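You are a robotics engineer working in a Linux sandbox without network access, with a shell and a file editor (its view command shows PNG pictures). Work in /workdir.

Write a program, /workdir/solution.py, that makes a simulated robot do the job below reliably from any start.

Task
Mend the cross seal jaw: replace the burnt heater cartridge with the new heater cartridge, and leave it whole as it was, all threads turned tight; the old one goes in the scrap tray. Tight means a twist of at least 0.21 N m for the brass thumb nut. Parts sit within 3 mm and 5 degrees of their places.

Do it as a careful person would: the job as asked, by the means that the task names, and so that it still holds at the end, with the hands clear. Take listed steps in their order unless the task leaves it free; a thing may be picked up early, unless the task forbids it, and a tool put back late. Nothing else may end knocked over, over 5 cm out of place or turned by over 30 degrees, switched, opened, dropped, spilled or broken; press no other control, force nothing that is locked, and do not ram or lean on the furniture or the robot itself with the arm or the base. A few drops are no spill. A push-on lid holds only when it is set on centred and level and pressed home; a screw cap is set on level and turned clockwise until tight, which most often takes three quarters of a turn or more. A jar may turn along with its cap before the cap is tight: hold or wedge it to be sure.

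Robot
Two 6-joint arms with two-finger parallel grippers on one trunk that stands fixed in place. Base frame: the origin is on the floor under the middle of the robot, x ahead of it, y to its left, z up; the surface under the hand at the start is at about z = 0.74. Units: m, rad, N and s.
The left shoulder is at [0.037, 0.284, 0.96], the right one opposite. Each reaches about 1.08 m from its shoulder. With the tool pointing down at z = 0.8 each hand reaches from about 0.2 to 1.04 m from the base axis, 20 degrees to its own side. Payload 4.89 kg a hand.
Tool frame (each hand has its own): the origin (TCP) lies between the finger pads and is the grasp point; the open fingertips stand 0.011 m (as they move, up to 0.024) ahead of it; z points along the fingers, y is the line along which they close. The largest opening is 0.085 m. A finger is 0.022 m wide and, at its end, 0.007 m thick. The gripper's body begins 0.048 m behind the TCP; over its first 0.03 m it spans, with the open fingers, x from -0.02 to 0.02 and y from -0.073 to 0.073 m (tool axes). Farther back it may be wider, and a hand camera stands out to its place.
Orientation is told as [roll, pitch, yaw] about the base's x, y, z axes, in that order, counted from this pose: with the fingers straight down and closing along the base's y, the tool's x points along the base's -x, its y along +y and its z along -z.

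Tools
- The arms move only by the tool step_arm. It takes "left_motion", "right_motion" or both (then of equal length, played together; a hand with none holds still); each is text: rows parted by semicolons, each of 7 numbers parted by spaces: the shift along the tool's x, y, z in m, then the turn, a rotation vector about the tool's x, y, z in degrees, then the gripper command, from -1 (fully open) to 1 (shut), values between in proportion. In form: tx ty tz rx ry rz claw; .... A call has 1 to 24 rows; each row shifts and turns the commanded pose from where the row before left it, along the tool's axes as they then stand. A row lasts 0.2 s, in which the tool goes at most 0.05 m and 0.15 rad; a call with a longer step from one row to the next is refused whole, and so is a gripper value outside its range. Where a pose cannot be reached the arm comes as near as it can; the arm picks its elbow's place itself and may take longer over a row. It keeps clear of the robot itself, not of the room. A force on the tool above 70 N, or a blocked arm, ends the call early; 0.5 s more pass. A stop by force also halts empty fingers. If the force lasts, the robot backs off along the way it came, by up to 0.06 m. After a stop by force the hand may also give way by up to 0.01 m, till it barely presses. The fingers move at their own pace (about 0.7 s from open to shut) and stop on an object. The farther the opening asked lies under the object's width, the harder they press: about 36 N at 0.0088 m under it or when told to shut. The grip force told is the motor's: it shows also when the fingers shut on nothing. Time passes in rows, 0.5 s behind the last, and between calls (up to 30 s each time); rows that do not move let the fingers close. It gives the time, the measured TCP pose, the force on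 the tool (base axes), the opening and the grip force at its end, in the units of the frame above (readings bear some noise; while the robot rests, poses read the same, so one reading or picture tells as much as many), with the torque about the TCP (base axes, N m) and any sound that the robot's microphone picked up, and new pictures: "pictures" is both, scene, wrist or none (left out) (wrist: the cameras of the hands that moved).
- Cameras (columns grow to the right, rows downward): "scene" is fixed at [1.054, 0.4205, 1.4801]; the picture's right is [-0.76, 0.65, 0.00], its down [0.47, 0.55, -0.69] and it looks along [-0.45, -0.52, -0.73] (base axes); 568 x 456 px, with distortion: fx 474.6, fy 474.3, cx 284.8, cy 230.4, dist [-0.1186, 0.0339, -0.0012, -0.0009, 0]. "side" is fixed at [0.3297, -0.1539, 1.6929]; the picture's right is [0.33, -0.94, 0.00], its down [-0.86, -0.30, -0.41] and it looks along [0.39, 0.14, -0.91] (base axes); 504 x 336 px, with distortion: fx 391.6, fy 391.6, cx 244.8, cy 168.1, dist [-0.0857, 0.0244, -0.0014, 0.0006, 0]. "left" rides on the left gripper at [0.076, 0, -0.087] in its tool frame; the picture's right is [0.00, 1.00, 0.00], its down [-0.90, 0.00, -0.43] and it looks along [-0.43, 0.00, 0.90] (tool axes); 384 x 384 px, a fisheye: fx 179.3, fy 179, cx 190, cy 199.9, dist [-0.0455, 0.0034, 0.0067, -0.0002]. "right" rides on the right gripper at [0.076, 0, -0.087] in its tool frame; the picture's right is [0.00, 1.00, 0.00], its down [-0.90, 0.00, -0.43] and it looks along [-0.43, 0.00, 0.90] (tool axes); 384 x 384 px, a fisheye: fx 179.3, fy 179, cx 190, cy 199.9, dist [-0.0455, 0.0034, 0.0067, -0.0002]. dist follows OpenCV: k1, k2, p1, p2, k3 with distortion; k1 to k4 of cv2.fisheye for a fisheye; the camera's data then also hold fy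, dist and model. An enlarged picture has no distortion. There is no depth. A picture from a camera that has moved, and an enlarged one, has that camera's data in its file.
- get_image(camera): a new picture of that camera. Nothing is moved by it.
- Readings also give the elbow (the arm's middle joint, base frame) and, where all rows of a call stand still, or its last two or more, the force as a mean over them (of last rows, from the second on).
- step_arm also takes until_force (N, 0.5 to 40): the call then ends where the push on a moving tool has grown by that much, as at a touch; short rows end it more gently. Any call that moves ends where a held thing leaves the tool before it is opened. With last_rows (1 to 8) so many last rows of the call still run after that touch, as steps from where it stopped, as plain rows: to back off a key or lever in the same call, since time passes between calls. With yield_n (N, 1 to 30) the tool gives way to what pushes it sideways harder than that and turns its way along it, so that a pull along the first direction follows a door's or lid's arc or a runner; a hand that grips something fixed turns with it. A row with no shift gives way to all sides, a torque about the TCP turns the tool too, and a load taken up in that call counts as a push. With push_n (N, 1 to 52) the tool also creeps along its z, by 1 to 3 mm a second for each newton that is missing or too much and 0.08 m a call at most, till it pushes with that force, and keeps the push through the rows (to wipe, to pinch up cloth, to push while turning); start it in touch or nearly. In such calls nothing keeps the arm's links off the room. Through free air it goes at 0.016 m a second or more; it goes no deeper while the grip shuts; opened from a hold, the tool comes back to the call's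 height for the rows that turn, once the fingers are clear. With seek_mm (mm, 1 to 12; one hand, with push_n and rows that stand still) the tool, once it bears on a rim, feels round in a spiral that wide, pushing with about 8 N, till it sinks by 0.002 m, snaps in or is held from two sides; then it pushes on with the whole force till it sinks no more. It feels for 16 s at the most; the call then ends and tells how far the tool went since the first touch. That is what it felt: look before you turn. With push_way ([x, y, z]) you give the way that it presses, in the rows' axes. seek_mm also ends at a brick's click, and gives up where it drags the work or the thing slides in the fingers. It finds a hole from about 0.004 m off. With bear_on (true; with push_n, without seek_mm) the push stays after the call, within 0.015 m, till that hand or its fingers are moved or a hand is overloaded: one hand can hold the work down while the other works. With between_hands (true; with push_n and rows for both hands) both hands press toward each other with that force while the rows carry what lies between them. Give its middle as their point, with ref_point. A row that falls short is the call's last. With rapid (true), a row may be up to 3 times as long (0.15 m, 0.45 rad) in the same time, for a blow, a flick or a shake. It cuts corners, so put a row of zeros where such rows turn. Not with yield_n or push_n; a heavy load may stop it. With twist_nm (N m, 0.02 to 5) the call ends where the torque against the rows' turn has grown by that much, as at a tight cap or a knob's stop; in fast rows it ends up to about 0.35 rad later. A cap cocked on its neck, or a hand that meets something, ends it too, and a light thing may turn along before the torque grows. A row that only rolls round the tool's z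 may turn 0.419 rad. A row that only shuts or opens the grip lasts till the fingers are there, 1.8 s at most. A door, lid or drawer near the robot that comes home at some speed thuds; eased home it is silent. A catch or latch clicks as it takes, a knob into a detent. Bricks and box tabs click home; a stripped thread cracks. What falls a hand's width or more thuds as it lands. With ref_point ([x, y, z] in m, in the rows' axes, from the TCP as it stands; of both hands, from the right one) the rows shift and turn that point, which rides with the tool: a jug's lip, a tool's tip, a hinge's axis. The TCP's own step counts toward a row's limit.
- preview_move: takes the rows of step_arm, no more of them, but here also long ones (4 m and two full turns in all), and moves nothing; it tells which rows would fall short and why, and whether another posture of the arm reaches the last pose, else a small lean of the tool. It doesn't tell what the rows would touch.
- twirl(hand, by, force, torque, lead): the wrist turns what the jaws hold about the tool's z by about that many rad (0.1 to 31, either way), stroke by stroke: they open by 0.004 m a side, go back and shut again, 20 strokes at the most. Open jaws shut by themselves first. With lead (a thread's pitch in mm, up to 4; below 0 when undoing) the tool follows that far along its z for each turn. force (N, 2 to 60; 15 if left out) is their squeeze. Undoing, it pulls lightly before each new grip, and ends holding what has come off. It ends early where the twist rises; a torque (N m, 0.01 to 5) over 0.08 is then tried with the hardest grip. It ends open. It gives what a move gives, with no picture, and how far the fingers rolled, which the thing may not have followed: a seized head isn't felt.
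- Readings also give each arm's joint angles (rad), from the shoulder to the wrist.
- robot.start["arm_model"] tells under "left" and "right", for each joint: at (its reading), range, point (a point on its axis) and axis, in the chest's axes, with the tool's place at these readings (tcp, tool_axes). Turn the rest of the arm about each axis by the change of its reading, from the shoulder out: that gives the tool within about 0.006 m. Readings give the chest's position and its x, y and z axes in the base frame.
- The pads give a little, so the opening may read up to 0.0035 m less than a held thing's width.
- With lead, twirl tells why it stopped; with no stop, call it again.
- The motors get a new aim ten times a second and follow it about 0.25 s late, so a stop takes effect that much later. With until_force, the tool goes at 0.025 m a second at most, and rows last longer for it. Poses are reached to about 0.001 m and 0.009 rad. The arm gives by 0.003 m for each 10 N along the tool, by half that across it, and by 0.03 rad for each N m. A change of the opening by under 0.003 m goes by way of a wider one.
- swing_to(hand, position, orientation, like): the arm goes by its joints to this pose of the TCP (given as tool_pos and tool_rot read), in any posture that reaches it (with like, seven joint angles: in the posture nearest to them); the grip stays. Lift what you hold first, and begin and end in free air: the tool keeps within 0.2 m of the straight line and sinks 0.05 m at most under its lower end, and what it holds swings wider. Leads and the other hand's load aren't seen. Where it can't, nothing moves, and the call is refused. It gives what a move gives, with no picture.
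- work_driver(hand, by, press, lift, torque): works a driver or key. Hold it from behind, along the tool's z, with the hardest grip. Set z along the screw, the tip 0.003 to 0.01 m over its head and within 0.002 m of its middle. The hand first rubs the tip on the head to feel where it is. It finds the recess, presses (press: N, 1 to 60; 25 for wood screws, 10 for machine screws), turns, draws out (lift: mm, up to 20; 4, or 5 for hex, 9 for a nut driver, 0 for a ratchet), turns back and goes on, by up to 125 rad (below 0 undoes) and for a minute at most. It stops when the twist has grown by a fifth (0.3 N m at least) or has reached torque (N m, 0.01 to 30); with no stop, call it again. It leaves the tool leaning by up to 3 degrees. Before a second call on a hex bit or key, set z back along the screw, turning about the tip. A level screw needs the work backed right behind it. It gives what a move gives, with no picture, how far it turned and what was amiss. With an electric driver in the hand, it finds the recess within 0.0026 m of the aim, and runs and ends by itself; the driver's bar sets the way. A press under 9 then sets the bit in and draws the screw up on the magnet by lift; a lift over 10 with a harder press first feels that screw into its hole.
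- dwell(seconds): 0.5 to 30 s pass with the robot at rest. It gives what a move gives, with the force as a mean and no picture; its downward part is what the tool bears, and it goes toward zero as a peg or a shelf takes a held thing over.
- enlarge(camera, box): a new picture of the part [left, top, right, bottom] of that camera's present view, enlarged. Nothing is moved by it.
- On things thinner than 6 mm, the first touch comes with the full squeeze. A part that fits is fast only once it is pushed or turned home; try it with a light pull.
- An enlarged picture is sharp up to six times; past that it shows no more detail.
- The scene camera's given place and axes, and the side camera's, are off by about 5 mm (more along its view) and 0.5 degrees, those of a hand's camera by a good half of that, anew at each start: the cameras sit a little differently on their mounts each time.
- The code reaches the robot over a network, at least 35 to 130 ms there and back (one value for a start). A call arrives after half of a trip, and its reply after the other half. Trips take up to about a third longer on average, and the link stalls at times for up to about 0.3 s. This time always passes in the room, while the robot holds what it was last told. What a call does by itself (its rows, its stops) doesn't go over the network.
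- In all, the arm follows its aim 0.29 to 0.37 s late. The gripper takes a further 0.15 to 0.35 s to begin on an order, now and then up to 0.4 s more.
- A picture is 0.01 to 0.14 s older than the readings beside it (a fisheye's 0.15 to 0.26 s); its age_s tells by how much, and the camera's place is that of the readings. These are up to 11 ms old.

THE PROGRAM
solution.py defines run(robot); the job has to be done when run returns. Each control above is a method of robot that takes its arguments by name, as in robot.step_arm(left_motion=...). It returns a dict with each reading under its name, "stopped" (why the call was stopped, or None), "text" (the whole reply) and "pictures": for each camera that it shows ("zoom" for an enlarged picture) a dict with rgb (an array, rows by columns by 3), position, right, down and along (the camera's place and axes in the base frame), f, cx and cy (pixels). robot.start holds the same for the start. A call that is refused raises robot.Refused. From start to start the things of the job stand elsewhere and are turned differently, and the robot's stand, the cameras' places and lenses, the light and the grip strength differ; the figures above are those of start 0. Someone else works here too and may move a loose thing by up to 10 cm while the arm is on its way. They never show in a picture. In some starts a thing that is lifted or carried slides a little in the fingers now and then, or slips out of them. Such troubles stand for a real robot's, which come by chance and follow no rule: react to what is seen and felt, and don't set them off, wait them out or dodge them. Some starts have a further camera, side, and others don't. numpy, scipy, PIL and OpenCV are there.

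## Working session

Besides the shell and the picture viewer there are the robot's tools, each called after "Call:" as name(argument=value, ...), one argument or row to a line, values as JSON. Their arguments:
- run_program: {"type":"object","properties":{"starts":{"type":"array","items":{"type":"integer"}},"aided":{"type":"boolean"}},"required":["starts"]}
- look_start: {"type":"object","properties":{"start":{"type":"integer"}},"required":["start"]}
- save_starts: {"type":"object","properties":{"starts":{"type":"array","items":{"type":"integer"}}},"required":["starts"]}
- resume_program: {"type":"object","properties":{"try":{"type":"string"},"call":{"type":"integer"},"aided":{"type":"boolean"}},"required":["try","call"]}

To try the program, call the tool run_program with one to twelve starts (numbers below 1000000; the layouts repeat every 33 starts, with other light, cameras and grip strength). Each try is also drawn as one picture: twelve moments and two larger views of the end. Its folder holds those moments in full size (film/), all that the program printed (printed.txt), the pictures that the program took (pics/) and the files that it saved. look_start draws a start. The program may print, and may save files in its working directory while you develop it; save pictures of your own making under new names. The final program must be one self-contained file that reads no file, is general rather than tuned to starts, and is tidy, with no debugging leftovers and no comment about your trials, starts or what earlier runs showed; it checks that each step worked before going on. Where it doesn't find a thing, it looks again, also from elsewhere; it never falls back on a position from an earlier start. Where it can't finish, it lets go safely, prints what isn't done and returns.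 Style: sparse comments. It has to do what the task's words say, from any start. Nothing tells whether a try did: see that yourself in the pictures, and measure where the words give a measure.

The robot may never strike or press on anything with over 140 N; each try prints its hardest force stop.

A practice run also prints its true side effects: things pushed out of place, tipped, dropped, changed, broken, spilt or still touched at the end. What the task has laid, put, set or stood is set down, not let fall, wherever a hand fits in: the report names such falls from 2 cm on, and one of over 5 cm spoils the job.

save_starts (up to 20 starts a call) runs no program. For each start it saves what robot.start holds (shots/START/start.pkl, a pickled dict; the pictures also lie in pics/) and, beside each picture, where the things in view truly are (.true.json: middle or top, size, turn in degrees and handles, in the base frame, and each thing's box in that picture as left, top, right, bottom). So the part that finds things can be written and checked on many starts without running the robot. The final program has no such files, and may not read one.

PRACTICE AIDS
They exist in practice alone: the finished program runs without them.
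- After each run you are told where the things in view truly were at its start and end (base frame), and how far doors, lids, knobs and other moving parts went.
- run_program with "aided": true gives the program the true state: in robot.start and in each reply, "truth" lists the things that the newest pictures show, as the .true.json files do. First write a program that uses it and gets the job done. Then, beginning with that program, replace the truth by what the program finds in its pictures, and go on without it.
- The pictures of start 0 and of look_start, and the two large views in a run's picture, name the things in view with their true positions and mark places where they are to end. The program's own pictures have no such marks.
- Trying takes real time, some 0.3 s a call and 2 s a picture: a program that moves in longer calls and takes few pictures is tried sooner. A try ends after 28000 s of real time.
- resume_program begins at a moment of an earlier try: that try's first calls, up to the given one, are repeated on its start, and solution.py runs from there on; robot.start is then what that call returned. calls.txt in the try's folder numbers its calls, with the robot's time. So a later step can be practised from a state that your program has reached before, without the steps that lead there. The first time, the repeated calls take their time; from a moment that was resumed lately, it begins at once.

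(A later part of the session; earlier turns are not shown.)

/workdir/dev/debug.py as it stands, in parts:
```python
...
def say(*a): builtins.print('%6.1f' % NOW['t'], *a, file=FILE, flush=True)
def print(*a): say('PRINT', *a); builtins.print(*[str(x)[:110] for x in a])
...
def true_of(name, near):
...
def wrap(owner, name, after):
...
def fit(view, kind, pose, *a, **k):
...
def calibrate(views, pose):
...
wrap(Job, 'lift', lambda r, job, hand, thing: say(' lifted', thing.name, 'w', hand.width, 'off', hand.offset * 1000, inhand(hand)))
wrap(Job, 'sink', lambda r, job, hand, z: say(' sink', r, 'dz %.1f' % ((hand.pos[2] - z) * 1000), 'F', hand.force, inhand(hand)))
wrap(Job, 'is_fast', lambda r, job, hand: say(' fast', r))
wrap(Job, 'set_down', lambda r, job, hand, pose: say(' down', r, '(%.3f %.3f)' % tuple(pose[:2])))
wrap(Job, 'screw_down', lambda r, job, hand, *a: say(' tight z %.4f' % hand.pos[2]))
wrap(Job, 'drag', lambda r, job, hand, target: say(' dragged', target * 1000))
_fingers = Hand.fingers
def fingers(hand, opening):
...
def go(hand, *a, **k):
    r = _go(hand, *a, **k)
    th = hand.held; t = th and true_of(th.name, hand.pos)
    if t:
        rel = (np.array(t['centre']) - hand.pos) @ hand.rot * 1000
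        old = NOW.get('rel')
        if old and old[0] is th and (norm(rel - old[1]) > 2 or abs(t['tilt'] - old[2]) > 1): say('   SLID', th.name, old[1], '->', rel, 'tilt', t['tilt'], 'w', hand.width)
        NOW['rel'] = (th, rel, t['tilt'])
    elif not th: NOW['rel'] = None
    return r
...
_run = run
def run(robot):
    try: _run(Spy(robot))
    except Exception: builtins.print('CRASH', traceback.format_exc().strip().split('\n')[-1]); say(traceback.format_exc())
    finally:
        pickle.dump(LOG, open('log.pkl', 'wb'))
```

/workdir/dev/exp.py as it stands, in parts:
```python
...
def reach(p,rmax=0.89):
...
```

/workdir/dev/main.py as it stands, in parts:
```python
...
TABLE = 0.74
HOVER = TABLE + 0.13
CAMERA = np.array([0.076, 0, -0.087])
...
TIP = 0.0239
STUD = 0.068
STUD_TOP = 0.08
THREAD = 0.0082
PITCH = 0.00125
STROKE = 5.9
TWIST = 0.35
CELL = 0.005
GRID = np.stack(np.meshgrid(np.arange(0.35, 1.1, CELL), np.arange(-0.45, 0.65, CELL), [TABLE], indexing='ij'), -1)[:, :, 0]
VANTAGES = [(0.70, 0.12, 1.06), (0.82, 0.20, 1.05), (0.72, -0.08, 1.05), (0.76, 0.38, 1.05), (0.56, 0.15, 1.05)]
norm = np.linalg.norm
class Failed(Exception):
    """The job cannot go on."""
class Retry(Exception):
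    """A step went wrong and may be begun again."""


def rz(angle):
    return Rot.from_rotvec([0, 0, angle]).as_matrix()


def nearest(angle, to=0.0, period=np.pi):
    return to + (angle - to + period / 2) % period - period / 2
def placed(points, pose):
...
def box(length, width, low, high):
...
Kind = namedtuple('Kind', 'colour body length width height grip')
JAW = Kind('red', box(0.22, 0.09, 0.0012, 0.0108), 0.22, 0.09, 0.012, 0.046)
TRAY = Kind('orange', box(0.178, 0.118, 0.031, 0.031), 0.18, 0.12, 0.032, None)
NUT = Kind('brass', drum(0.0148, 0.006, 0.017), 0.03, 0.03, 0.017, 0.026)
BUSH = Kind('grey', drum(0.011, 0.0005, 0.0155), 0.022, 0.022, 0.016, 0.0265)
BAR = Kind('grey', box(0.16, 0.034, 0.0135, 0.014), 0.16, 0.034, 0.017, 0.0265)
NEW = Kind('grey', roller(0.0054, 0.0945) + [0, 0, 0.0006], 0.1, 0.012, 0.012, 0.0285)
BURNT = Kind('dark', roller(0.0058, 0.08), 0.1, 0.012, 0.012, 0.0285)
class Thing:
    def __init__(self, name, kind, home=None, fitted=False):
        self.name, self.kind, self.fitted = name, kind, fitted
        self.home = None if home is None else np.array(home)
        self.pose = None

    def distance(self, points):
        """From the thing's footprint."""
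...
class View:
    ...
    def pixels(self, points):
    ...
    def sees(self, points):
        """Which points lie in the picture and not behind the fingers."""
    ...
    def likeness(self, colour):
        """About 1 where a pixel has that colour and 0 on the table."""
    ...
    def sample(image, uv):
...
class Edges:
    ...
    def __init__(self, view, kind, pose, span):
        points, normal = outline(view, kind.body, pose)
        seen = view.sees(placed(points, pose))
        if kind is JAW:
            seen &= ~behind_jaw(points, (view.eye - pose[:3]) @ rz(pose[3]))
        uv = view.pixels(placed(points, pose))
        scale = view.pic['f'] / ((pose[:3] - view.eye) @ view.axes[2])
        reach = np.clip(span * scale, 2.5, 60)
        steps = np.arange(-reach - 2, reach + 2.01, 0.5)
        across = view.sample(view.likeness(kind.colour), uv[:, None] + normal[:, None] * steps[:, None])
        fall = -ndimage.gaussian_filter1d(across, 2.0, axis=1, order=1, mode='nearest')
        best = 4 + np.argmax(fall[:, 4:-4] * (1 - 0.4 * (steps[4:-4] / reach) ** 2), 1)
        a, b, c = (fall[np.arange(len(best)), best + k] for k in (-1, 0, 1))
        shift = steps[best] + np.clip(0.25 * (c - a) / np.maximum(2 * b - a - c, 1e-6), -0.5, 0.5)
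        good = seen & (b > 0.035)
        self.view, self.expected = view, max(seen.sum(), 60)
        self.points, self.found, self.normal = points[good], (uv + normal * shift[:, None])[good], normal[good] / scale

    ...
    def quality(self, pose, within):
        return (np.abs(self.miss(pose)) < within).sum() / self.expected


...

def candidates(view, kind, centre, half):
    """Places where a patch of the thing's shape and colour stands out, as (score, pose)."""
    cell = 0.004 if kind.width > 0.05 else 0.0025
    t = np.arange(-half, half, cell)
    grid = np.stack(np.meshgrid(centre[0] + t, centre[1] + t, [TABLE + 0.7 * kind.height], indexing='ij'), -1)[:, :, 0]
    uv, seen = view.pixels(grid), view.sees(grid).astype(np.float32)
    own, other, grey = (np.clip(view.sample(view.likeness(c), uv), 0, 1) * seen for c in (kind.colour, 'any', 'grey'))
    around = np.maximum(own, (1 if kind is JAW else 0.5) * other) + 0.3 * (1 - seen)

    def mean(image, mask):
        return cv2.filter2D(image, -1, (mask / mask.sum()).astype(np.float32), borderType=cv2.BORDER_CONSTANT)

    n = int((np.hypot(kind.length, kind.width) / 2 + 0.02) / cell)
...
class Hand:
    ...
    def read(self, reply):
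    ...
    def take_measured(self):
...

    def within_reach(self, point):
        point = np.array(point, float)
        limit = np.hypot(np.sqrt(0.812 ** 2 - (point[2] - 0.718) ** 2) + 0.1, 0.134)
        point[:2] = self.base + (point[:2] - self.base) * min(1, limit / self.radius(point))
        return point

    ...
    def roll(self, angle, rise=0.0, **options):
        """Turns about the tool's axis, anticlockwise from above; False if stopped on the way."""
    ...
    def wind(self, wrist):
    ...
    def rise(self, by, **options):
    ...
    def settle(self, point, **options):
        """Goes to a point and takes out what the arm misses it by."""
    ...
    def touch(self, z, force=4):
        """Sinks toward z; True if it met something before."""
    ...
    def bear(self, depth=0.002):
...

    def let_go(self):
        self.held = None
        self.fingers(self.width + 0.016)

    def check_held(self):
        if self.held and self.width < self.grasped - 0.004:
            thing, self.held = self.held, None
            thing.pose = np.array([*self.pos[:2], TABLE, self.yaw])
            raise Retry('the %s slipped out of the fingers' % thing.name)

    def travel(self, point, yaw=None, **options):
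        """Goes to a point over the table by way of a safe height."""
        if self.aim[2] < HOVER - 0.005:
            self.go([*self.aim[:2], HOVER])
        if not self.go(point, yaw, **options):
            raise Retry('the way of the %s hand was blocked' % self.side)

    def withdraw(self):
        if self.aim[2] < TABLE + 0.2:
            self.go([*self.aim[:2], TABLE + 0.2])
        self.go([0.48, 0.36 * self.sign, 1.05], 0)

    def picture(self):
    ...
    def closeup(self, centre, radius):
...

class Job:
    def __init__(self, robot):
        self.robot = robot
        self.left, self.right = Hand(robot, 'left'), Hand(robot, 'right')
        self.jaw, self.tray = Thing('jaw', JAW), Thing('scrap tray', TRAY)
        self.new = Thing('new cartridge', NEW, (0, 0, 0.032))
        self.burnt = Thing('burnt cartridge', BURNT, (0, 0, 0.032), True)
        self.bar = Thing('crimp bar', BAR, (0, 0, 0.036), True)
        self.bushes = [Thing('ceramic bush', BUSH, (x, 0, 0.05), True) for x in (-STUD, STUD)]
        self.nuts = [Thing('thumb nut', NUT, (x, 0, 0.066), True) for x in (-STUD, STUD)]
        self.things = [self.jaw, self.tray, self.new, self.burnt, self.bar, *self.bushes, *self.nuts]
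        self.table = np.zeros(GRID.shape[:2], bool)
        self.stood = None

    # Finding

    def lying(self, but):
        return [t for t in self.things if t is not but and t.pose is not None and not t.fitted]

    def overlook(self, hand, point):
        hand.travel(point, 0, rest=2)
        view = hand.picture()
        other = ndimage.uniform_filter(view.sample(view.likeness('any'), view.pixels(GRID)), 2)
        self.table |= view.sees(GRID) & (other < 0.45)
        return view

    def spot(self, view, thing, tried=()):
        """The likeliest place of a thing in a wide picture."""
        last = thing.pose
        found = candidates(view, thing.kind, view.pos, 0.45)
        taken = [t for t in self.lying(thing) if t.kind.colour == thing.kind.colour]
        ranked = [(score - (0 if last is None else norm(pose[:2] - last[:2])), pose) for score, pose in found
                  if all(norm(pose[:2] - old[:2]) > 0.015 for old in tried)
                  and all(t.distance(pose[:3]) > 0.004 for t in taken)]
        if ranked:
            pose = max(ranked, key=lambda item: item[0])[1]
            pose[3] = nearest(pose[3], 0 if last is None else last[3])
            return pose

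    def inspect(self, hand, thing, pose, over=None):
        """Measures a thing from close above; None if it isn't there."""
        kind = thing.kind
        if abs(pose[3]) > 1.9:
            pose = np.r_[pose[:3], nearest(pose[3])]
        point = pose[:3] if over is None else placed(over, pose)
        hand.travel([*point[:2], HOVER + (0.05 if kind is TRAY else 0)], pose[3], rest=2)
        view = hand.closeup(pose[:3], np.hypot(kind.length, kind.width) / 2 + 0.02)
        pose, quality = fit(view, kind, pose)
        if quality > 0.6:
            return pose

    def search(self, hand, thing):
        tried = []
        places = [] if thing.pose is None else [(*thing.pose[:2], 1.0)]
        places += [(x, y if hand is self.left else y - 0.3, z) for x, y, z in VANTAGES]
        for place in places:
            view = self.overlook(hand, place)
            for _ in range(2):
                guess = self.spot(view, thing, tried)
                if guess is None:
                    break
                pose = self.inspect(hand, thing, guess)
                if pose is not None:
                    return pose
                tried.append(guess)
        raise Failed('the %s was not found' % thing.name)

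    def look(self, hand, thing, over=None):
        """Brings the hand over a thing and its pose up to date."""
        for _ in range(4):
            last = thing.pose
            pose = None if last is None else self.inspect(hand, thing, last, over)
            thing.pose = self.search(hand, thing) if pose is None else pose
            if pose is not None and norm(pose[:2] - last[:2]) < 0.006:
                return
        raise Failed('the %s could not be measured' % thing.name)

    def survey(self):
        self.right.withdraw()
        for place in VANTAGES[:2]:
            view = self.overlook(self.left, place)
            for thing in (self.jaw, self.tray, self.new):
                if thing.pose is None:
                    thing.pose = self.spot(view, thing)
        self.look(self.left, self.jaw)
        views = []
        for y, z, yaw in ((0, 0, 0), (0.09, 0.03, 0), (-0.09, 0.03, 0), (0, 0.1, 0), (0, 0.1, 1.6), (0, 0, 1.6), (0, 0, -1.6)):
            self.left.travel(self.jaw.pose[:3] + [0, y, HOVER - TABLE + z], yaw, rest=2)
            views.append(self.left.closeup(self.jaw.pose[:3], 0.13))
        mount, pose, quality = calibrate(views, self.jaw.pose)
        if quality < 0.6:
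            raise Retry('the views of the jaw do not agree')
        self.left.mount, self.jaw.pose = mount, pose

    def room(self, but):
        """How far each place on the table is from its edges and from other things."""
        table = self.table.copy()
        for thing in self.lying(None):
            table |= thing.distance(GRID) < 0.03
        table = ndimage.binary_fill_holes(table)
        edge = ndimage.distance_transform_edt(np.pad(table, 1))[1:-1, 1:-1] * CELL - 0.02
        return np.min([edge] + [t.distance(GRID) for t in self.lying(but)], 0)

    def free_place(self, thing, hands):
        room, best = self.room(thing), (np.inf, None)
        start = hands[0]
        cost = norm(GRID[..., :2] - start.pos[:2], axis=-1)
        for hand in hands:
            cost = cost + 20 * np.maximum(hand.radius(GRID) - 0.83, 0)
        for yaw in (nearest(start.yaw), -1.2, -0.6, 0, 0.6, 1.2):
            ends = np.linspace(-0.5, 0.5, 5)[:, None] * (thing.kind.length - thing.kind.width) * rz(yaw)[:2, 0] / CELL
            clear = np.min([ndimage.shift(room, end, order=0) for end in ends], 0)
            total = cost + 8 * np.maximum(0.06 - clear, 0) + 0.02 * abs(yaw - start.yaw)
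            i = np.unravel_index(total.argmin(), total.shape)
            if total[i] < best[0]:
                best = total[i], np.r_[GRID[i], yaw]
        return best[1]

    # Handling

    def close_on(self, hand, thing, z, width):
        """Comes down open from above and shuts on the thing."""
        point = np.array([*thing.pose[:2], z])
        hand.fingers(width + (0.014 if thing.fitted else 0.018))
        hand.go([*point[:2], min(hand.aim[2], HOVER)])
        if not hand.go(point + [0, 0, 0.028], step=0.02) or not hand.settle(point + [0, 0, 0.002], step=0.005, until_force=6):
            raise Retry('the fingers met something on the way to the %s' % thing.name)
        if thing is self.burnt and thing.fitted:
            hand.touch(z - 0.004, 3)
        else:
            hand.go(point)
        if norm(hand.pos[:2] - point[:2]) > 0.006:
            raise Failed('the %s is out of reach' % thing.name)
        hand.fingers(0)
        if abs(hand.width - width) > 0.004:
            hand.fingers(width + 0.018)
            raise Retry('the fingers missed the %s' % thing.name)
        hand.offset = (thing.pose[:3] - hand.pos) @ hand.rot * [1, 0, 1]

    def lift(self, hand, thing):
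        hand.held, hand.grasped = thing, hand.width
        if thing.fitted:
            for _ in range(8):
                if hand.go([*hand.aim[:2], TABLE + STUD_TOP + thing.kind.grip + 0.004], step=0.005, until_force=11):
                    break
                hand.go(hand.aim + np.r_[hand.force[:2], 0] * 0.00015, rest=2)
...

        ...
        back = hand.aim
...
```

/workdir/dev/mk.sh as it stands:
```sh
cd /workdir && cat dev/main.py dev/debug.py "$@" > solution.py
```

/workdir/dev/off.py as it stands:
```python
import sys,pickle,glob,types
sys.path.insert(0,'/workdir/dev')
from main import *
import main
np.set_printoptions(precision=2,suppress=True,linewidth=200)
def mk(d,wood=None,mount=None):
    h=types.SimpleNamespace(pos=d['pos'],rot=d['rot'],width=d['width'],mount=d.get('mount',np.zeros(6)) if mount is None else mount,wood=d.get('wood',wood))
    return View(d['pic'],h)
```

```bash
cd /workdir && cp dev/main.py dev/main_v1.py && python - <<'E'
s=open('dev/main.py').read()
def rep(a,b,n=1):
    global s
    assert s.count(a)==n,(a,s.count(a))
    s=s.replace(a,b)
rep("box(0.22, 0.09, 0.0012, 0.0108)","box(0.22, 0.09, 0.0045, 0.012)")
rep("0.1, 0.012, 0.012, 0.0285)","0.1, 0.012, 0.012, 0.0256)",2)
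rep("STUD = 0.068\n","BLOCK_TOP = 0.036\nSTUD = 0.068\n")
rep('''    """A step went wrong and may be begun again."""
''','''    """A step went wrong and may be begun again."""


class Slipped(Retry):
    def __init__(self, thing):
        super().__init__('the %s slipped out of the fingers' % thing.name)
        self.thing = thing
''')
rep('''        self.pose = None

''','''        self.pose, self.askew, self.missed = None, False, []

    def misses_at(self, pose):
        return sum(norm(pose[:2] - place) < 0.008 for place in self.missed)

''')
rep('''        self.view, self.expected = view, max(seen.sum(), 60)
''','''        axis = np.diff(view.pixels(placed(np.array([[0, 0, 0], [0.01, 0, 0]]), pose)), axis=0)[0]
        ends = [normal @ axis * way > 0.7 * norm(axis) for way in (-1, 1) if kind.length > 3 * kind.width]
        self.ends = [end[good] / max(end.sum(), 1) for end in ends]
        self.view, self.expected = view, max(seen.sum(), 60)
''')
rep('''        return (np.abs(self.miss(pose)) < within).sum() / self.expected
''','''        """The share of the outline that fits; of a long thing both ends must fit too."""
        miss = np.abs(self.miss(pose))
        return min([(miss < within).sum() / self.expected] + [2 * end @ (miss < 1.5 * within) for end in self.ends])
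''')
rep("def candidates(view, kind, centre, half):","def candidates(view, kind, centre, half, level=TABLE):")
rep("[TABLE + 0.7 * kind.height]","[level + 0.7 * kind.height]")
rep('''        if self.held and self.width < self.grasped - 0.004:
            thing, self.held = self.held, None
            thing.pose = np.array([*self.pos[:2], TABLE, self.yaw])
            raise Retry('the %s slipped out of the fingers' % thing.name)
''','''        if self.held and (self.width < self.grasped - 0.004 or 'left the tool' in self.stopped):
            thing = self.held
            thing.pose = np.array([*self.pos[:2], TABLE, nearest(self.yaw)])
            self.held = None
            self.fingers(self.grasped + 0.012)
            raise Slipped(thing)
''')
rep('''            self.go([*self.aim[:2], HOVER])
        if not self.go(point, yaw, **options):
''','''            self.go([*self.aim[:2], HOVER])
        if not self.held:
            self.claw = -1.0
        if not self.go(point, yaw, **options):
''')
rep('''        if self.aim[2] < TABLE + 0.2:
            self.go([*self.aim[:2], TABLE + 0.2])
        self.go([0.48, 0.36 * self.sign, 1.05], 0)
''','''        rest = np.array([0.48, 0.36 * self.sign, 1.05])
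        if self.aim[2] < TABLE + 0.2:
            self.go([*self.aim[:2], TABLE + 0.2])
        if norm(self.aim - rest) > 0.01:
            self.go(rest, 0)
''')
rep('''    def within_reach(self, point):''','''    def reaches(self, point):
        return self.radius(point) < 0.915

    def within_reach(self, point):''')
rep('''    def let_go(self):
        self.held = None
        self.fingers(self.width + 0.016)
''','''    def let_go(self):
        self.held = None
        self.fingers(self.width + 0.014)
        self.go([*self.aim[:2], max(self.aim[2], HOVER)])
''')
head=s[:s.index('class Job:')]
job='''class Job:
    def __init__(self, robot):
        self.robot = robot
        self.left, self.right = Hand(robot, 'left'), Hand(robot, 'right')
        self.jaw, self.tray = Thing('jaw', JAW), Thing('scrap tray', TRAY)
        self.new = Thing('new cartridge', NEW, (0, 0, 0.032))
        self.burnt = Thing('burnt cartridge', BURNT, (0, 0, 0.032), True)
        self.bar = Thing('crimp bar', BAR, (0, 0, BLOCK_TOP), True)
        self.bushes = [Thing('ceramic bush', BUSH, (x, 0, 0.05), True) for x in (-STUD, STUD)]
        self.nuts = [Thing('thumb nut', NUT, (x, 0, 0.066), True) for x in (-STUD, STUD)]
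        self.parts = [self.new, self.burnt, self.bar, *self.bushes, *self.nuts]
        self.table = np.zeros(GRID.shape[:2], bool)
        self.dragged = np.zeros(2)

    def other(self, hand):
        return self.right if hand is self.left else self.left

    def home(self, part):
        return np.r_[placed(part.home, self.jaw.pose), self.jaw.pose[3]]

    def studs(self):
        return np.array([self.home(nut)[:2] for nut in self.nuts])

    def lying(self, but):
        return [t for t in (self.jaw, self.tray, *self.parts) if t is not but and t.pose is not None and not t.fitted]

    # Finding

    def overlook(self, hand, point):
        hand.travel(point, 0, rest=4)
        view = hand.picture()
        other = ndimage.uniform_filter(view.sample(view.likeness('any'), view.pixels(GRID)), 2)
        self.table |= view.sees(GRID) & (other < 0.45)
        return view

    def spot(self, view, thing, tried=(), level=TABLE):
        """The likeliest place of a thing in a picture."""
        last = thing.pose
        alike = [t for t in self.parts if t is not thing and t.kind.colour == thing.kind.colour]
        lying = [t for t in alike if t in self.lying(thing)]
        fitted = [view.pixels(self.home(t)[:3]) for t in alike if t.fitted and t.kind is thing.kind]
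        ranked = [(score - (0 if last is None else norm(pose[:2] - last[:2])), pose)
                  for score, pose in candidates(view, thing.kind, view.pos, 0.45, level)
                  if all(norm(pose[:2] - old[:2]) > 0.015 for old in tried)
                  and all(t.distance(pose[:3]) > 0.004 for t in lying)
                  and all(norm(view.pixels(pose[:3]) - uv) > 0.05 * view.pic['f'] for uv in fitted)]
        if ranked:
            pose = max(ranked, key=lambda item: item[0])[1]
            pose[3] = nearest(pose[3], 0 if last is None else last[3])
            return pose

    def inspect(self, hand, thing, pose, over=None):
        """Measures a thing from close above; None if it isn't there."""
        kind = thing.kind
        point = pose[:3] if over is None else placed(over, pose)
        yaw = pose[3] if abs(pose[3]) < 1.9 else nearest(pose[3])
        hand.travel([*point[:2], HOVER + (0.05 if kind is TRAY else 0)], yaw, rest=4)
        view = hand.closeup(pose[:3], np.hypot(kind.length, kind.width) / 2 + 0.02)
        pose, quality = fit(view, kind, pose)
        if quality > 0.6:
            return pose

    def search(self, hand, thing):
        tried = []
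        places = [] if thing.pose is None else [(*thing.pose[:2], 1.0)]
        places += [(x, y if hand is self.left else y - 0.3, z) for x, y, z in VANTAGES]
        for place in places:
            view = self.overlook(hand, place)
            for _ in range(2):
                guess = self.spot(view, thing, tried)
                if guess is None:
                    break
                pose = self.inspect(hand, thing, guess)
                if pose is not None:
                    return pose
                tried.append(guess)

    def feel(self, hand, thing):
        """Finds a part that does not lie flat on the table: its place from straight above, its height by touch."""
        tried = [place for place in thing.missed if thing.misses_at(place) > 2]
        for _ in range(3):
            pose = thing.pose
            for radius in (0.16, 0.1):
                yaw = nearest(np.arctan2(*(pose[:2] - hand.base)[::-1]) + np.pi / 2)
                hand.travel([*(pose[:2] + CAMERA[0] * rz(yaw)[:2, 0]), 0.95], yaw, rest=4)
                pose = self.spot(hand.closeup(pose[:3], radius), thing, tried, TABLE + 0.02)
                if pose is None:
                    return None
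            top = self.height(hand, self.clear_of_block(pose))
            if top > TABLE + 0.008:
                return np.r_[pose[:2], max(top - thing.kind.height, TABLE), nearest(pose[3])]
            tried.append(pose)

    def clear_of_block(self, pose):
        """Where the shut fingers can come down on something that lies beside the jaw's block."""
        x, y, _ = (pose[:3] - self.jaw.pose[:3]) @ rz(self.jaw.pose[3])
        if abs(x) < 0.1 and 0.022 < abs(y) < 0.03:
            y = np.sign(y) * 0.03
        return np.r_[placed(np.array([x, y, 0]), self.jaw.pose), pose[3]]

    def height(self, hand, pose, expected=None):
        """Feels how high the top of something is."""
        hand.travel([*pose[:2], HOVER], nearest(pose[3], nearest(hand.yaw)))
        hand.fingers(0)
        if expected is not None:
            hand.go([*pose[:2], min(expected + TIP + 0.022, HOVER)])
        hand.touch(TABLE + TIP + 0.003, 3)
        hand.bear(0.0015)
        top = hand.pos[2] - TIP
        hand.go([*hand.aim[:2], HOVER])
        return top

    def look(self, hand, thing, over=None):
        """Brings the hand over a thing and its pose up to date."""
        thing.askew = False
        for _ in range(4):
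            last = thing.pose
            pose = None if last is None else self.inspect(hand, thing, np.r_[last[:2], TABLE, last[3]], over)
            if pose is not None and norm(pose[:2] - last[:2]) < 0.006:
                thing.pose = pose
                return
            if pose is None:
                pose = self.search(hand, thing)
            if pose is None:
                break
            thing.pose = pose
        pose = self.feel(hand, thing) if thing in self.parts and thing.pose is not None else None
        if pose is None:
            raise Failed('the %s was not found' % thing.name)
        thing.pose, thing.askew = pose, True

    def survey(self):
        self.right.withdraw()
        for place in VANTAGES[:2]:
            view = self.overlook(self.left, place)
            for thing in (self.jaw, self.tray, self.new):
                if thing.pose is None:
                    thing.pose = self.spot(view, thing)
        self.look(self.left, self.jaw)
        views = []
        for y, z, yaw in ((0, 0, 0), (0.09, 0.03, 0), (-0.09, 0.03, 0), (0, 0.1, 0), (0, 0.1, 1.6), (0, 0, 1.6), (0, 0, -1.6)):
            self.left.travel(self.jaw.pose[:3] + [0, y, HOVER - TABLE + z], yaw, rest=5)
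            views.append(self.left.closeup(self.jaw.pose[:3], 0.13))
        mount, pose, quality = calibrate(views, self.jaw.pose)
        if quality < 0.6:
            raise Retry('the views of the jaw do not agree')
        self.left.mount, self.jaw.pose = mount, pose
        self.look(self.left, self.new)

    def room(self, but):
        """How far each place on the table is from its edges and from other things."""
        table = self.table.copy()
        for thing in self.lying(None):
            table |= thing.distance(GRID) < 0.03
        table = ndimage.binary_fill_holes(table)
        edge = ndimage.distance_transform_edt(np.pad(table, 1))[1:-1, 1:-1] * CELL - 0.02
        return np.min([edge] + [t.distance(GRID) for t in self.lying(but)], 0)

    def free_place(self, thing, hands):
        room, best = self.room(thing), (np.inf, None)
        start = hands[0]
        cost = norm(GRID[..., :2] - start.pos[:2], axis=-1)
        for hand in hands:
            cost = cost + 20 * np.maximum(hand.radius(GRID) - 0.83, 0)
        for yaw in (nearest(start.yaw), -1.2, -0.6, 0, 0.6, 1.2):
            ends = np.linspace(-0.5, 0.5, 5)[:, None] * (thing.kind.length - thing.kind.width) * rz(yaw)[:2, 0] / CELL
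            clear = np.min([ndimage.shift(room, end, order=0) for end in ends], 0)
            total = cost + 8 * np.maximum(0.06 - clear, 0) + 0.02 * abs(yaw - start.yaw)
            i = np.unravel_index(total.argmin(), total.shape)
            if total[i] < best[0]:
                best = total[i], np.r_[GRID[i], yaw]
        return best[1]

    # Taking and setting down

    def close_on(self, hand, thing, width):
        """Comes down open from above and shuts on the thing."""
        point = thing.pose[:3] + [0, 0, thing.kind.grip]
        thing.missed.append(point[:2])
        hand.fingers(width + 0.013)
        hand.go([*point[:2], HOVER])
        if not thing.askew:
            hand.go(point + [0, 0, 0.028], step=0.02)
        if thing.askew or thing.fitted and width < 0.02:
            hand.settle([*point[:2], hand.aim[2]])
            if hand.touch(max(point[2] - 0.002, TABLE + thing.kind.grip), 3):
                hand.bear(-0.001)
        elif not hand.settle(point + [0, 0, 0.002], step=0.005, until_force=6) or not hand.go(point):
            raise Retry('the fingers met something on the way to the %s' % thing.name)
        hand.fingers(0)
        if not (0.01 if thing.askew else width - 0.004) < hand.width < width + 0.004:
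            hand.fingers(width + 0.013)
            raise Retry('the fingers missed the %s' % thing.name)
        thing.missed.clear()
        hand.offset = (thing.pose[:3] - hand.pos) @ hand.rot * [1, 0, 1]

    def lift(self, hand, thing):
        hand.held, hand.grasped = thing, hand.width
        fitted, thing.fitted = thing.fitted, False
        if fitted and thing.kind.width < 0.02:
            hand.rise(0.016, step=0.008)
            return
        for _ in range(8 if fitted or thing.askew else 0):
            if hand.go([*hand.aim[:2], TABLE + STUD_TOP + thing.kind.grip + 0.004], step=0.005, until_force=11):
                break
            hand.go(hand.aim + np.r_[hand.force[:2], 0] * 0.00015, rest=2)
            if hand.force[2] < -16:
                hand.bear(0.001)
                hand.let_go()
                thing.fitted = fitted
                raise Retry('the %s is stuck' % thing.name)
        hand.go([*hand.aim[:2], HOVER], step=0.025)

    def is_fast(self, hand):
        """A light pull tells whether the gripped nut is on its thread."""
        back = hand.aim
        fast = not hand.rise(0.006, step=0.002, until_force=5)
        hand.go(back)
        return fast

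    def regrip(self, hand, wrist):
        hand.fingers(NUT.width + 0.01)
        hand.wind(wrist)
        hand.fingers(0)
        if abs(hand.width - NUT.width) > 0.004:
            raise Retry('the fingers missed the thumb nut')

    def unscrew(self, hand):
        for stroke in range(12):
            hand.roll(STROKE, PITCH * STROKE / (2 * np.pi))
            if (stroke + 1) * PITCH * STROKE / (2 * np.pi) > THREAD and not self.is_fast(hand):
                return
            self.regrip(hand, -STROKE / 2)
        raise Retry('a thumb nut does not come off')

    def nudge(self, hand, thing):
        """Draws a part away from its neighbours with the fingertips on its top; a cartridge rolls half as far."""
        rolls = thing.kind.width < 0.02
        ways = [rz(thing.pose[3] + turn)[:, 1] for turn in np.linspace(0, 2 * np.pi, 2 if rolls else 8, endpoint=False)]
        room = self.room(thing) - np.maximum(hand.radius(GRID) - 0.88, 0)
        way = max(ways, key=lambda w: room[norm(GRID - thing.pose[:3] * [1, 1, 0] - 0.04 * w - [0, 0, TABLE], axis=-1) < 0.02].sum())
        start = self.clear_of_block(thing.pose)
        hand.travel([*start[:2], HOVER], start[3])
        hand.fingers(0)
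        hand.touch(TABLE + TIP + 0.003, 3)
        z = hand.pos[2] - (0.004 if thing is self.bar else 0.0015)
        for stroke in [0.008] * 4 if rolls else [0.03]:
            hand.go([*hand.aim[:2], z], step=0.003, rest=1)
            hand.go(hand.aim + way * stroke, step=0.003, rest=1)
            hand.rise(0.006)
            hand.go(hand.aim - way * stroke / 2)

    def pick(self, hand, thing):
        """Takes a part from where it is; False if it must be looked for anew."""
        if thing.fitted:
            self.look(hand, self.jaw, thing.home)
            thing.pose = self.home(thing)
            if thing.misses_at(thing.pose) > 1:
                thing.fitted = False
                return False
        else:
            self.look(hand, thing)
        if not hand.reaches(thing.pose):
            return False
        if not thing.fitted and thing.misses_at(thing.pose) % 2:
            thing.missed.append(thing.pose[:2])
            self.nudge(hand, thing)
            return False
        threaded = thing.fitted and thing.kind is NUT
        if threaded:
            hand.wind(-STROKE / 2)
        else:
            hand.go(yaw=nearest(thing.pose[3], hand.yaw))
        self.close_on(hand, thing, thing.kind.width)
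        if threaded:
            self.unscrew(hand)
        self.lift(hand, thing)
        return True

    def fetch(self, hand, thing):
        """Ends with the part squarely in this hand, by way of the table and the other hand if need be."""
        for _ in range(6):
            self.bring_near()
            taker = self.left if thing.fitted else hand
            if not thing.fitted and not hand.reaches(thing.pose):
                taker = min(self.left, self.right, key=lambda h: h.radius(thing.pose))
            self.other(taker).withdraw()
            if self.pick(taker, thing):
                if taker is hand and not thing.askew:
                    return
                self.park(taker, hand)
        raise Retry('the %s could not be taken' % thing.name)

    def carry(self, hand, pose):
        """A cartridge from the pocket is held by its top only, so it leaves the jaw sideways and stays low."""
        if hand.aim[2] < HOVER - 0.005 and self.jaw.distance(hand.aim) == 0:
            across = rz(self.jaw.pose[3])[:, 1]
            hand.go(hand.aim + np.copysign(0.085, (pose[:3] - hand.aim) @ across) * across, step=0.03)
            line = np.linspace(hand.aim[:2], pose[:2], 20)
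            if norm(line[:, None] - self.studs(), axis=-1).min() > 0.07 and hand.go([*pose[:2], hand.aim[2]], pose[3]):
                return
        hand.travel([*pose[:2], HOVER], pose[3])

    def set_down(self, hand, pose, slack=0.008):
        thing, z = hand.held, pose[2] + hand.held.kind.grip
        self.carry(hand, pose)
        hand.go([*pose[:2], z + (0.055 if thing.askew else 0.035)])
        hand.touch(z - 0.008, 3)
        hand.bear(0.001)
        if hand.pos[2] > z + slack:
            self.table &= norm(GRID[..., :2] - pose[:2], axis=-1) > 0.03
            return False
        thing.pose = np.r_[(hand.pos + hand.rot @ hand.offset)[:2], pose[2:]]
        hand.let_go()
        return True

    def park(self, hand, *others):
        for slack in (0.008, 0.008, 0.03, 0.03):
            if self.set_down(hand, self.free_place(hand.held, (hand, *others)), slack):
                return
        raise Failed('there is no free place for the %s' % hand.held.name)

    # Fitting

    def sink(self, hand, z, slack):
        """Lowers the held part to z, giving way to what guides it; False if it stands over slack higher."""
        for _ in range(8):
            before = hand.pos[2]
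            hand.touch(z - 0.006, 5)
            if hand.pos[2] < z - 0.004:
                raise Retry('the jaw is not under the %s' % hand.held.name)
            hand.bear()
            if hand.pos[2] < z + 0.0016 or before - hand.pos[2] < 0.0006 and norm(hand.force[:2]) < 2.5:
                break
            hand.go(hand.aim + np.r_[hand.force[:2], 0] * 0.00015)
        return hand.pos[2] < z + slack

    def insert(self, hand, entry, seat, slack):
        """Feels the held part into its place on the jaw; entry and seat are heights of its underside."""
        thing = hand.held
        aim = self.home(thing)[:3] - hand.rot @ hand.offset
        entry, seat = (TABLE + z + hand.offset[2] for z in (entry, seat))
        hand.go([*aim[:2], min(hand.aim[2], entry + 0.02)], step=0.02)
        for x, y in ((0, 0), (2, 0), (-2, 0), (0, 2), (0, -2), (4, 0), (-4, 0)):
            point = aim + hand.rot @ [x / 1000, y / 1000, 0]
            hand.settle([*point[:2], entry + 0.008], step=0.008)
            if self.sink(hand, max(seat, TABLE + BLOCK_TOP + TIP), slack):
                return
            hand.go([*hand.aim[:2], entry + 0.009], step=0.006)
        raise Retry('the %s did not go into its place' % thing.name)

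    def mount(self, hand):
        thing = hand.held
        self.look(hand, self.jaw, thing.home)
        if not hand.reaches(self.home(thing)):
            raise Retry('the jaw is out of reach')
        hand.go(yaw=nearest(self.jaw.pose[3], hand.yaw))
        if thing.kind is NUT:
            hand.wind(STROKE / 2)
            self.insert(hand, STUD_TOP, thing.home[2] + THREAD, 0.0035)
            hand.roll(-STROKE, -PITCH * STROKE / (2 * np.pi))
            if not self.is_fast(hand):
                raise Retry('the thumb nut did not take the thread')
            hand.held, thing.fitted = None, True
            self.screw_down(hand)
        else:
            self.insert(hand, BLOCK_TOP if thing is self.new else STUD_TOP, thing.home[2], 0.0075)
            hand.bear(0)
            thing.fitted = True
        hand.let_go()

    def screw_down(self, hand):
        for _ in range(8):
            self.regrip(hand, STROKE / 2)
            if not hand.roll(-STROKE, -PITCH * STROKE / (2 * np.pi), twist_nm=0.15):
                break
        for _ in range(4):
            hand.fingers(NUT.width + 0.01)
            hand.wind(0.5)
            hand.read(self.robot.twirl(hand=hand.side, by=2.0, force=40, torque=TWIST, lead=PITCH * 1000))
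            hand.yaw += hand.sign * (hand.wrist - 0.5)
            hand.take_measured()
            if 'torque asked' in hand.stopped:
                return
        raise Retry('a thumb nut does not get tight')

    def sits(self, part):
        """Feels whether the top of a fitted part is as high as it should be."""
        top = self.home(part)[2] + part.kind.height
        spots = {self.new: (-0.036, 0.036), self.bar: (0,)}.get(part, [part.home[0]])
        poses = [np.r_[placed(np.array([x, 0, 0]), self.jaw.pose), self.jaw.pose[3]] for x in spots]
        return all(abs(self.height(self.left, pose, top) - top) < 0.002 for pose in poses)

    # The jaw itself

    def drag(self, move):
        jaw = self.jaw
        ends = np.array([jaw.pose[:2], jaw.pose[:2] + move])
        hand = self.left if self.left.radius(ends).max() < 0.905 else min(self.left, self.right, key=lambda h: h.radius(ends).max())
        self.other(hand).withdraw()
        self.look(hand, jaw)
        if not hand.reaches(jaw.pose):
            raise Failed('the jaw is out of reach')
        hand.go(yaw=nearest(jaw.pose[3], hand.yaw))
        self.close_on(hand, jaw, 0.04)
        start = hand.pos
        hand.go(hand.aim + np.r_[move, 0], step=0.006, rest=2)
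        jaw.pose[:2] += (hand.pos - start)[:2]
        self.dragged += (hand.pos - start)[:2]
        hand.bear(0)
        hand.let_go()

    def bring_near(self):
        """Slides the jaw toward the left arm if a stud is at the end of its reach."""
        hand, jaw = self.left, self.jaw
        if hand.radius(self.studs()).max() < 0.9:
            return
        room, near = self.room(jaw), GRID[..., :2] - jaw.pose[:2]
        moves = [m for m in near[norm(near, axis=-1) < 0.14][::3] if hand.radius(self.studs() + m).max() < 0.885]
        if not moves:
            raise Failed('the jaw is out of reach')

        def cost(move):
            swept = np.min([jaw.distance(GRID - np.r_[move * k, 0]) for k in (0.5, 1)], 0) == 0
            return norm(move) + 4 * max(0.03 - room[swept].min(), 0)

        self.drag(min(moves, key=cost))

    def put_back(self):
        if norm(self.dragged) > 0.005:
            self.drag(-self.dragged)

    # The steps

    def take_off(self, thing):
        self.fetch(self.left, thing)
        self.park(self.left)

    def put_on(self, thing):
        if thing.fitted:
            self.take_off(thing)
        if thing is self.bar and self.doubt:
            self.look(self.left, self.jaw)
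            if not (self.new.fitted and self.sits(self.new)):
                self.put_on(self.new)
        self.fetch(self.left, thing)
        self.mount(self.left)
        if thing.kind is not BUSH and not self.sits(thing):
            raise Retry('the %s does not sit right' % thing.name)

    def in_tray(self):
        ends = placed(box(BURNT.length, 0, 0, 0), self.burnt.pose)
        return not self.burnt.fitted and self.tray.distance(ends).max() == 0

    def scrap(self):
        if self.tray.pose is None:
            self.look(self.left, self.tray)
        hand = self.left if self.left.radius(self.tray.pose) < 0.86 else min(self.left, self.right, key=lambda h: h.radius(self.tray.pose))
        if self.burnt.missed and self.in_tray():
            return
        if self.burnt.fitted:
            self.fetch(self.left, self.burnt)
            self.park(self.left, hand)
        self.fetch(hand, self.burnt)
        self.look(hand, self.tray)
        if not self.set_down(hand, np.r_[self.tray.pose[:2], TABLE + 0.004, nearest(self.tray.pose[3], hand.yaw)]):
            raise Retry('the burnt cartridge did not reach the floor of the tray')
        self.look(hand, self.burnt)
        self.look(hand, self.tray)
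        if not self.in_tray():
            raise Retry('the burnt cartridge is not in the tray')

    def free_hands(self):
        for hand in (self.left, self.right):
            if hand.held:
                try:
                    self.park(hand)
                except Slipped as trouble:
                    print(trouble)
            if hand.aim[2] < HOVER - 0.005:
                hand.let_go()

    def attempt(self, step, *args):
        for tries in range(10):
            self.doubt = tries > 0
            try:
                return step(*args)
            except Retry as trouble:
                print('%s; trying again' % trouble)
                if isinstance(trouble, Slipped):
                    part = trouble.thing
                    part.fitted = norm(part.pose[:2] - self.home(part)[:2]) < 0.01
                    part.missed = [self.home(part)[:2]] if part.fitted else []
                self.free_hands()
        raise Failed('it went wrong again and again')

    def steps(self):
        yield 'find the jaw and the new cartridge', self.survey
        for thing in (*self.nuts, *self.bushes, self.bar):
            yield 'take off the ' + thing.name, self.take_off, thing
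        yield 'put the burnt cartridge in the scrap tray', self.scrap
        for thing in (self.new, self.bar, *self.bushes, *self.nuts):
            yield 'fit the ' + thing.name, self.put_on, thing
        yield 'put the jaw back where it stood', self.put_back


'''
s=head+job+s[s.index('def run(robot):'):]
open('dev/main.py','w').write(s)
E
python - <<'E'
s=open('/workdir/dev/debug.py').read()
s=s.replace("lambda r, job, hand, z: say(' sink'","lambda r, job, hand, z, *a: say(' sink'")
s=s.replace("lambda r, job, hand, pose: say(' down'","lambda r, job, hand, pose, *a: say(' down'")
s=s.replace("wrap(Job, 'drag', lambda r, job, hand, target: say(' dragged', target * 1000))","""wrap(Job, 'drag', lambda r, job, move: say(' dragged', move * 1000, job.dragged * 1000))
wrap(Job, 'height', lambda r, job, hand, pose, expected=None: say(' tap %.4f' % r, expected and '%+.1f' % ((r - expected) * 1000), 'F', hand.force))
wrap(Job, 'feel', lambda r, job, hand, thing: say(' felt', thing.name, None if r is None else r * [1000, 1000, 1000, 57.3], true_of(thing.name, thing.pose)))
wrap(Job, 'nudge', lambda r, job, hand, thing: say(' nudged', thing.name))""")
s=s.replace("abs(t['tilt'] - old[2]) > 1)","abs(t['tilt'] - old[2]) > 8)")
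open('/workdir/dev/debug.py','w').write(s)
E
cd /workdir && python dev/ev.py NEW BURNT BAR 2>/dev/null; sh dev/mk.sh; python -c "import solution"; rm -f log.txt
```

```text
NEW 023_start0:22 [0.52 0.32] 0.66 left True
NEW 023_start110:20 [ 0.39 -0.43] 0.86 left True
NEW 023_start110:21 [ 0.46 -0.1 ] 0.82 left True
NEW 023_start110:22 [ 4.53 -8.07] 0.00 left True
NEW 023_start110:23 [ 9.21 -0.4 ] 0.00 left True
NEW 023_start38:28 [-0.07  0.19] 0.94 left True
NEW mean [ 0.32 -0.  ] sd [0.23 0.29] 4
BURNT 020_start0:17 [0.14 0.45] 1.00 right False
BURNT 020_start0:18 [ 31.38 -56.13] 0.00 right False
BURNT 020_start0:20 [0.44 0.44] 0.82 right False
BURNT 020_start0:21 [0.48 0.53] 0.76 right False
BURNT 020_start0:22 [0.34 0.62] 0.80 right False
BURNT 020_start0:23 [0.58 0.38] 0.78 right False
BURNT 020_start0:24 [0.47 0.37] 0.81 right False
BURNT 020_start0:25 [0.51 0.27] 0.79 right False
BURNT 023_start0:17 [0.65 1.17] 1.00 right False
BURNT 023_start110:17 [-0.17  0.64] 0.99 right False
BURNT mean nan sd nan 0
BAR 023_start0:24 [0.23 0.3 ] 0.89 left True
BAR 023_start110:25 [ 0.36 -0.22] 0.92 left True
BAR 023_start110:27 [-0.26 -0.21] 0.93 left True
BAR 023_start110:29 [-0.82 -0.31] 0.91 left True
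BAR 023_start110:31 [ 0.22 -0.47] 0.93 left True
BAR 023_start110:33 [-0.17  0.12] 0.91 left True
BAR 023_start110:35 [ 0.23 -0.37] 0.95 left True
BAR 023_start38:30 [0.35 0.43] 0.98 left True
BAR mean [ 0.02 -0.09] sd [0.38 0.31] 8
```

```bash
cd /workdir && cat > dev/ed.py <<'E'
class Ed:
    def __init__(s,p='/workdir/dev/main.py'): s.p=p; s.s=open(p).read()
    def __call__(s,a,b,n=1):
        assert s.s.count(a)==n,(a,s.s.count(a)); s.s=s.s.replace(a,b)
    def save(s): open(s.p,'w').write(s.s)
E
cd /workdir/dev && python - <<'E'
from ed import Ed
rep=Ed()
rep("        self.dragged = np.zeros(2)\n","        self.dragged, self.doubt = np.zeros(2), False\n")
rep('''            if hand.touch(max(point[2] - 0.002, TABLE + thing.kind.grip), 3):
                hand.bear(-0.001)
''','''            hand.touch(max(point[2] - 0.003, TABLE + thing.kind.grip), 3)
            hand.bear(0)
''')
a=rep.s.index("    def lift(self"); b=rep.s.index("    def is_fast")
rep.s=rep.s[:a]+'''    def draw_up(self, hand):
        """Raises the held part off the jaw, giving way to the studs."""
        thing = hand.held
        for _ in range(8):
            if hand.go([*hand.aim[:2], TABLE + STUD_TOP + thing.kind.grip + 0.004], step=0.005, until_force=11):
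                break
            hand.go(hand.aim + np.r_[hand.force[:2], 0] * 0.00015, rest=2)
            if hand.force[2] < -16:
                hand.bear(0.001)
                hand.let_go()
                raise Retry('the %s is stuck' % thing.name)

    def lift(self, hand, thing):
        hand.held, hand.grasped = thing, hand.width
        if thing.fitted and thing.kind.width < 0.02:
            hand.rise(0.016, step=0.008)
        else:
            if thing.fitted or thing.askew:
                self.draw_up(hand)
            hand.go([*hand.aim[:2], HOVER], step=0.025)
        thing.fitted = False

'''+rep.s[b:]
rep('''        self.look(hand, self.burnt)
        self.look(hand, self.tray)
''','''        self.look(hand, self.tray)
''')
rep('''                try:
                    self.park(hand)
                except Slipped as trouble:
''','''                try:
                    if hand.aim[2] < HOVER - 0.005:
                        self.draw_up(hand)
                        hand.go([*hand.aim[:2], HOVER])
                    self.park(hand)
                except Retry as trouble:
''')
rep.save()
E
cd /workdir && cat > dev/x_sits.py <<'E'
_sits = Job.sits
Job.sits = lambda job, part: _sits(job, part) or True
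E
sh dev/mk.sh dev/x_sits.py
```

```text
(no output)
```

Call:
run_program(
  starts=[35],
  aided=true,
)

```text
start 35: the program ran to its end; ended at 412 s after 233 calls; force stops 0; side effects: none; picture: runs/024_start35/film.png
truly, at the start (base frame, m): spare jaw block middle [0.871, -0.044, 0.78], turned -131.0 degrees; new heater cartridge middle [0.775, 0.228, 0.746], turned 105.0 degrees; ribbed crimp bar middle [0.871, -0.044, 0.784], turned -131.0 degrees; ceramic bush middle [0.916, 0.007, 0.798], turned -131.0 degrees; ceramic bush middle [0.826, -0.095, 0.798], turned -131.0 degrees; brass thumb nut middle [0.916, 0.007, 0.814], turned -131.0 degrees; brass thumb nut middle [0.826, -0.095, 0.814], turned -131.0 degrees; scrap tray top [0.895, -0.3, 0.744], turned -90.0 degrees; scrap tray middle [0.895, -0.3, 0.756], turned -90.0 degrees
truly, at the end (base frame, m): spare jaw block middle [0.818, -0.018, 0.78], turned -132.0 degrees; new heater cartridge middle [0.775, 0.228, 0.746], turned 105.0 degrees; ribbed crimp bar middle [0.675, 0.1, 0.748], turned -132.0 degrees; ceramic bush middle [0.844, 0.149, 0.748], turned -132.0 degrees; ceramic bush middle [0.679, -0.125, 0.748], turned -132.0 degrees; brass thumb nut middle [0.783, 0.098, 0.748], turned -10.0 degrees; brass thumb nut middle [0.695, 0.005, 0.748], turned 0.0 degrees; burnt heater cartridge middle [0.819, -0.019, 0.779], turned -132.0 degrees; scrap tray top [0.895, -0.3, 0.744], turned -90.0 degrees
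Stopped: the scrap tray was not found. Not done: put the burnt cartridge in the scrap tray; fit the new cartri
```

```bash
cd /workdir && cut -c1-170 runs/024_start35/log.txt; python dev/vs.py 024_start35 5 260 0 1 17 18 19 20 21 22 23 24
```

```text
   0.0 == survey
  16.1  see v2 jaw (0.869 -0.047 48) q 0.99 moved 1.0 err [ 3.1 -0.5] -0.7 tilt 0 
  38.1 mount [-2.4  1.1  8.9] [ 3.8 -1.4 -4.8] q 0.84
  41.8  see v10 new cartridge (0.776 0.227 -74) q 0.83 moved 4.0 err [-1.   1.2] 0.1 tilt 0 
  41.8 == take_off thumb nut
  54.0  see v12 jaw (0.870 -0.044 48) q 0.99 moved 0.5 err [0.7 0.4] -0.6 tilt 0 
  69.9    MOVED ceramic bush [916.   7. 798.] -131.0 -> [865.  32. 798.] -132.0 tilt 0 hand at 71 mm step_arm
  69.9    MOVED ceramic bush [826. -95. 798.] -131.0 -> [774. -69. 798.] -132.0 tilt 0 hand at 67 mm step_arm
  69.9    MOVED brass thumb nut [916.   7. 814.] -131.0 -> [865.  32. 814.] -132.0 tilt 0 hand at 75 mm step_arm
  69.9    MOVED brass thumb nut [826. -95. 814.] -131.0 -> [774. -69. 814.] -132.0 tilt 0 hand at 71 mm step_arm
  74.4  dragged [-60.7  29.3] [-52.3  24.5]
  86.4  see v13 jaw (0.819 -0.018 47) q 0.99 moved 1.7 err [ 0.3 -0. ] -0.1 tilt 0 
 169.9  fast False
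 182.0  lifted thumb nut w 0.0295 off [ 0.4 -0.  25.2] in hand [-0.   0.4 17.3] tilt 0
 192.5  down True (0.695 0.005)
 192.5 == take_off thumb nut
 195.0  see v14 jaw (0.819 -0.019 47) q 0.95 moved 1.1 err [ 1.2 -0.6] -0.3 tilt 0 
 281.0  fast False
 283.1  lifted thumb nut w 0.0292 off [ 1.1  0.  26.4] in hand [ 1.1  0.5 18.1] tilt 0
 293.8  down True (0.785 0.100)
 293.8 == take_off ceramic bush
 296.3  see v15 jaw (0.819 -0.018 47) q 1.00 moved 1.1 err [-0.3 -0.7] -0.3 tilt 0 
 309.1  lifted ceramic bush w 0.0219 off [-1.1  0.  26.1] in hand [-1.3  0.1 17.8] tilt 0
 318.1  down True (0.680 -0.125)
 318.1 == take_off ceramic bush
 321.1  see v16 jaw (0.818 -0.019 47) q 0.94 moved 1.1 err [ 0.7 -1.2] -0.3 tilt 0 
 334.9  lifted ceramic bush w 0.0222 off [ 1.5  0.  26.7] in hand [ 1.  -0.5 18.4] tilt 0
 343.9  down True (0.845 0.150)
 343.9 == take_off crimp bar
 346.4  see v17 jaw (0.819 -0.019 47) q 1.00 moved 0.6 err [ 0.1 -1. ] -0.2 tilt 0 
 362.2  lifted crimp bar w 0.0341 off [ 0.4  0.  25.6] in hand [ 0.2 -0.3 17.8] tilt 0
 373.6  down True (0.675 0.100)
 373.6 == scrap
 386.9  see v20 scrap tray (0.891 -0.162 89) q 0.07 moved 1.6 err [-138.4    4.5] -0.3 tilt 0 REJECTED
 391.3  see v21 scrap tray (0.862 -0.252 100) q 0.14 moved 1.3 err [27.4 51. ] 10.6 tilt 0 REJECTED
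 398.5  see v23 scrap tray (0.896 -0.301 90) q 0.58 moved 10.1 err [ 0.9 -1.1] 0.2 tilt 0 REJECTED
 409.4 PRINT Stopped: the scrap tray was not found. Not done: put the burnt cartridge in the scrap tray; fit the new cartridge; fit the crimp bar; fit the ceramic bush; f
```

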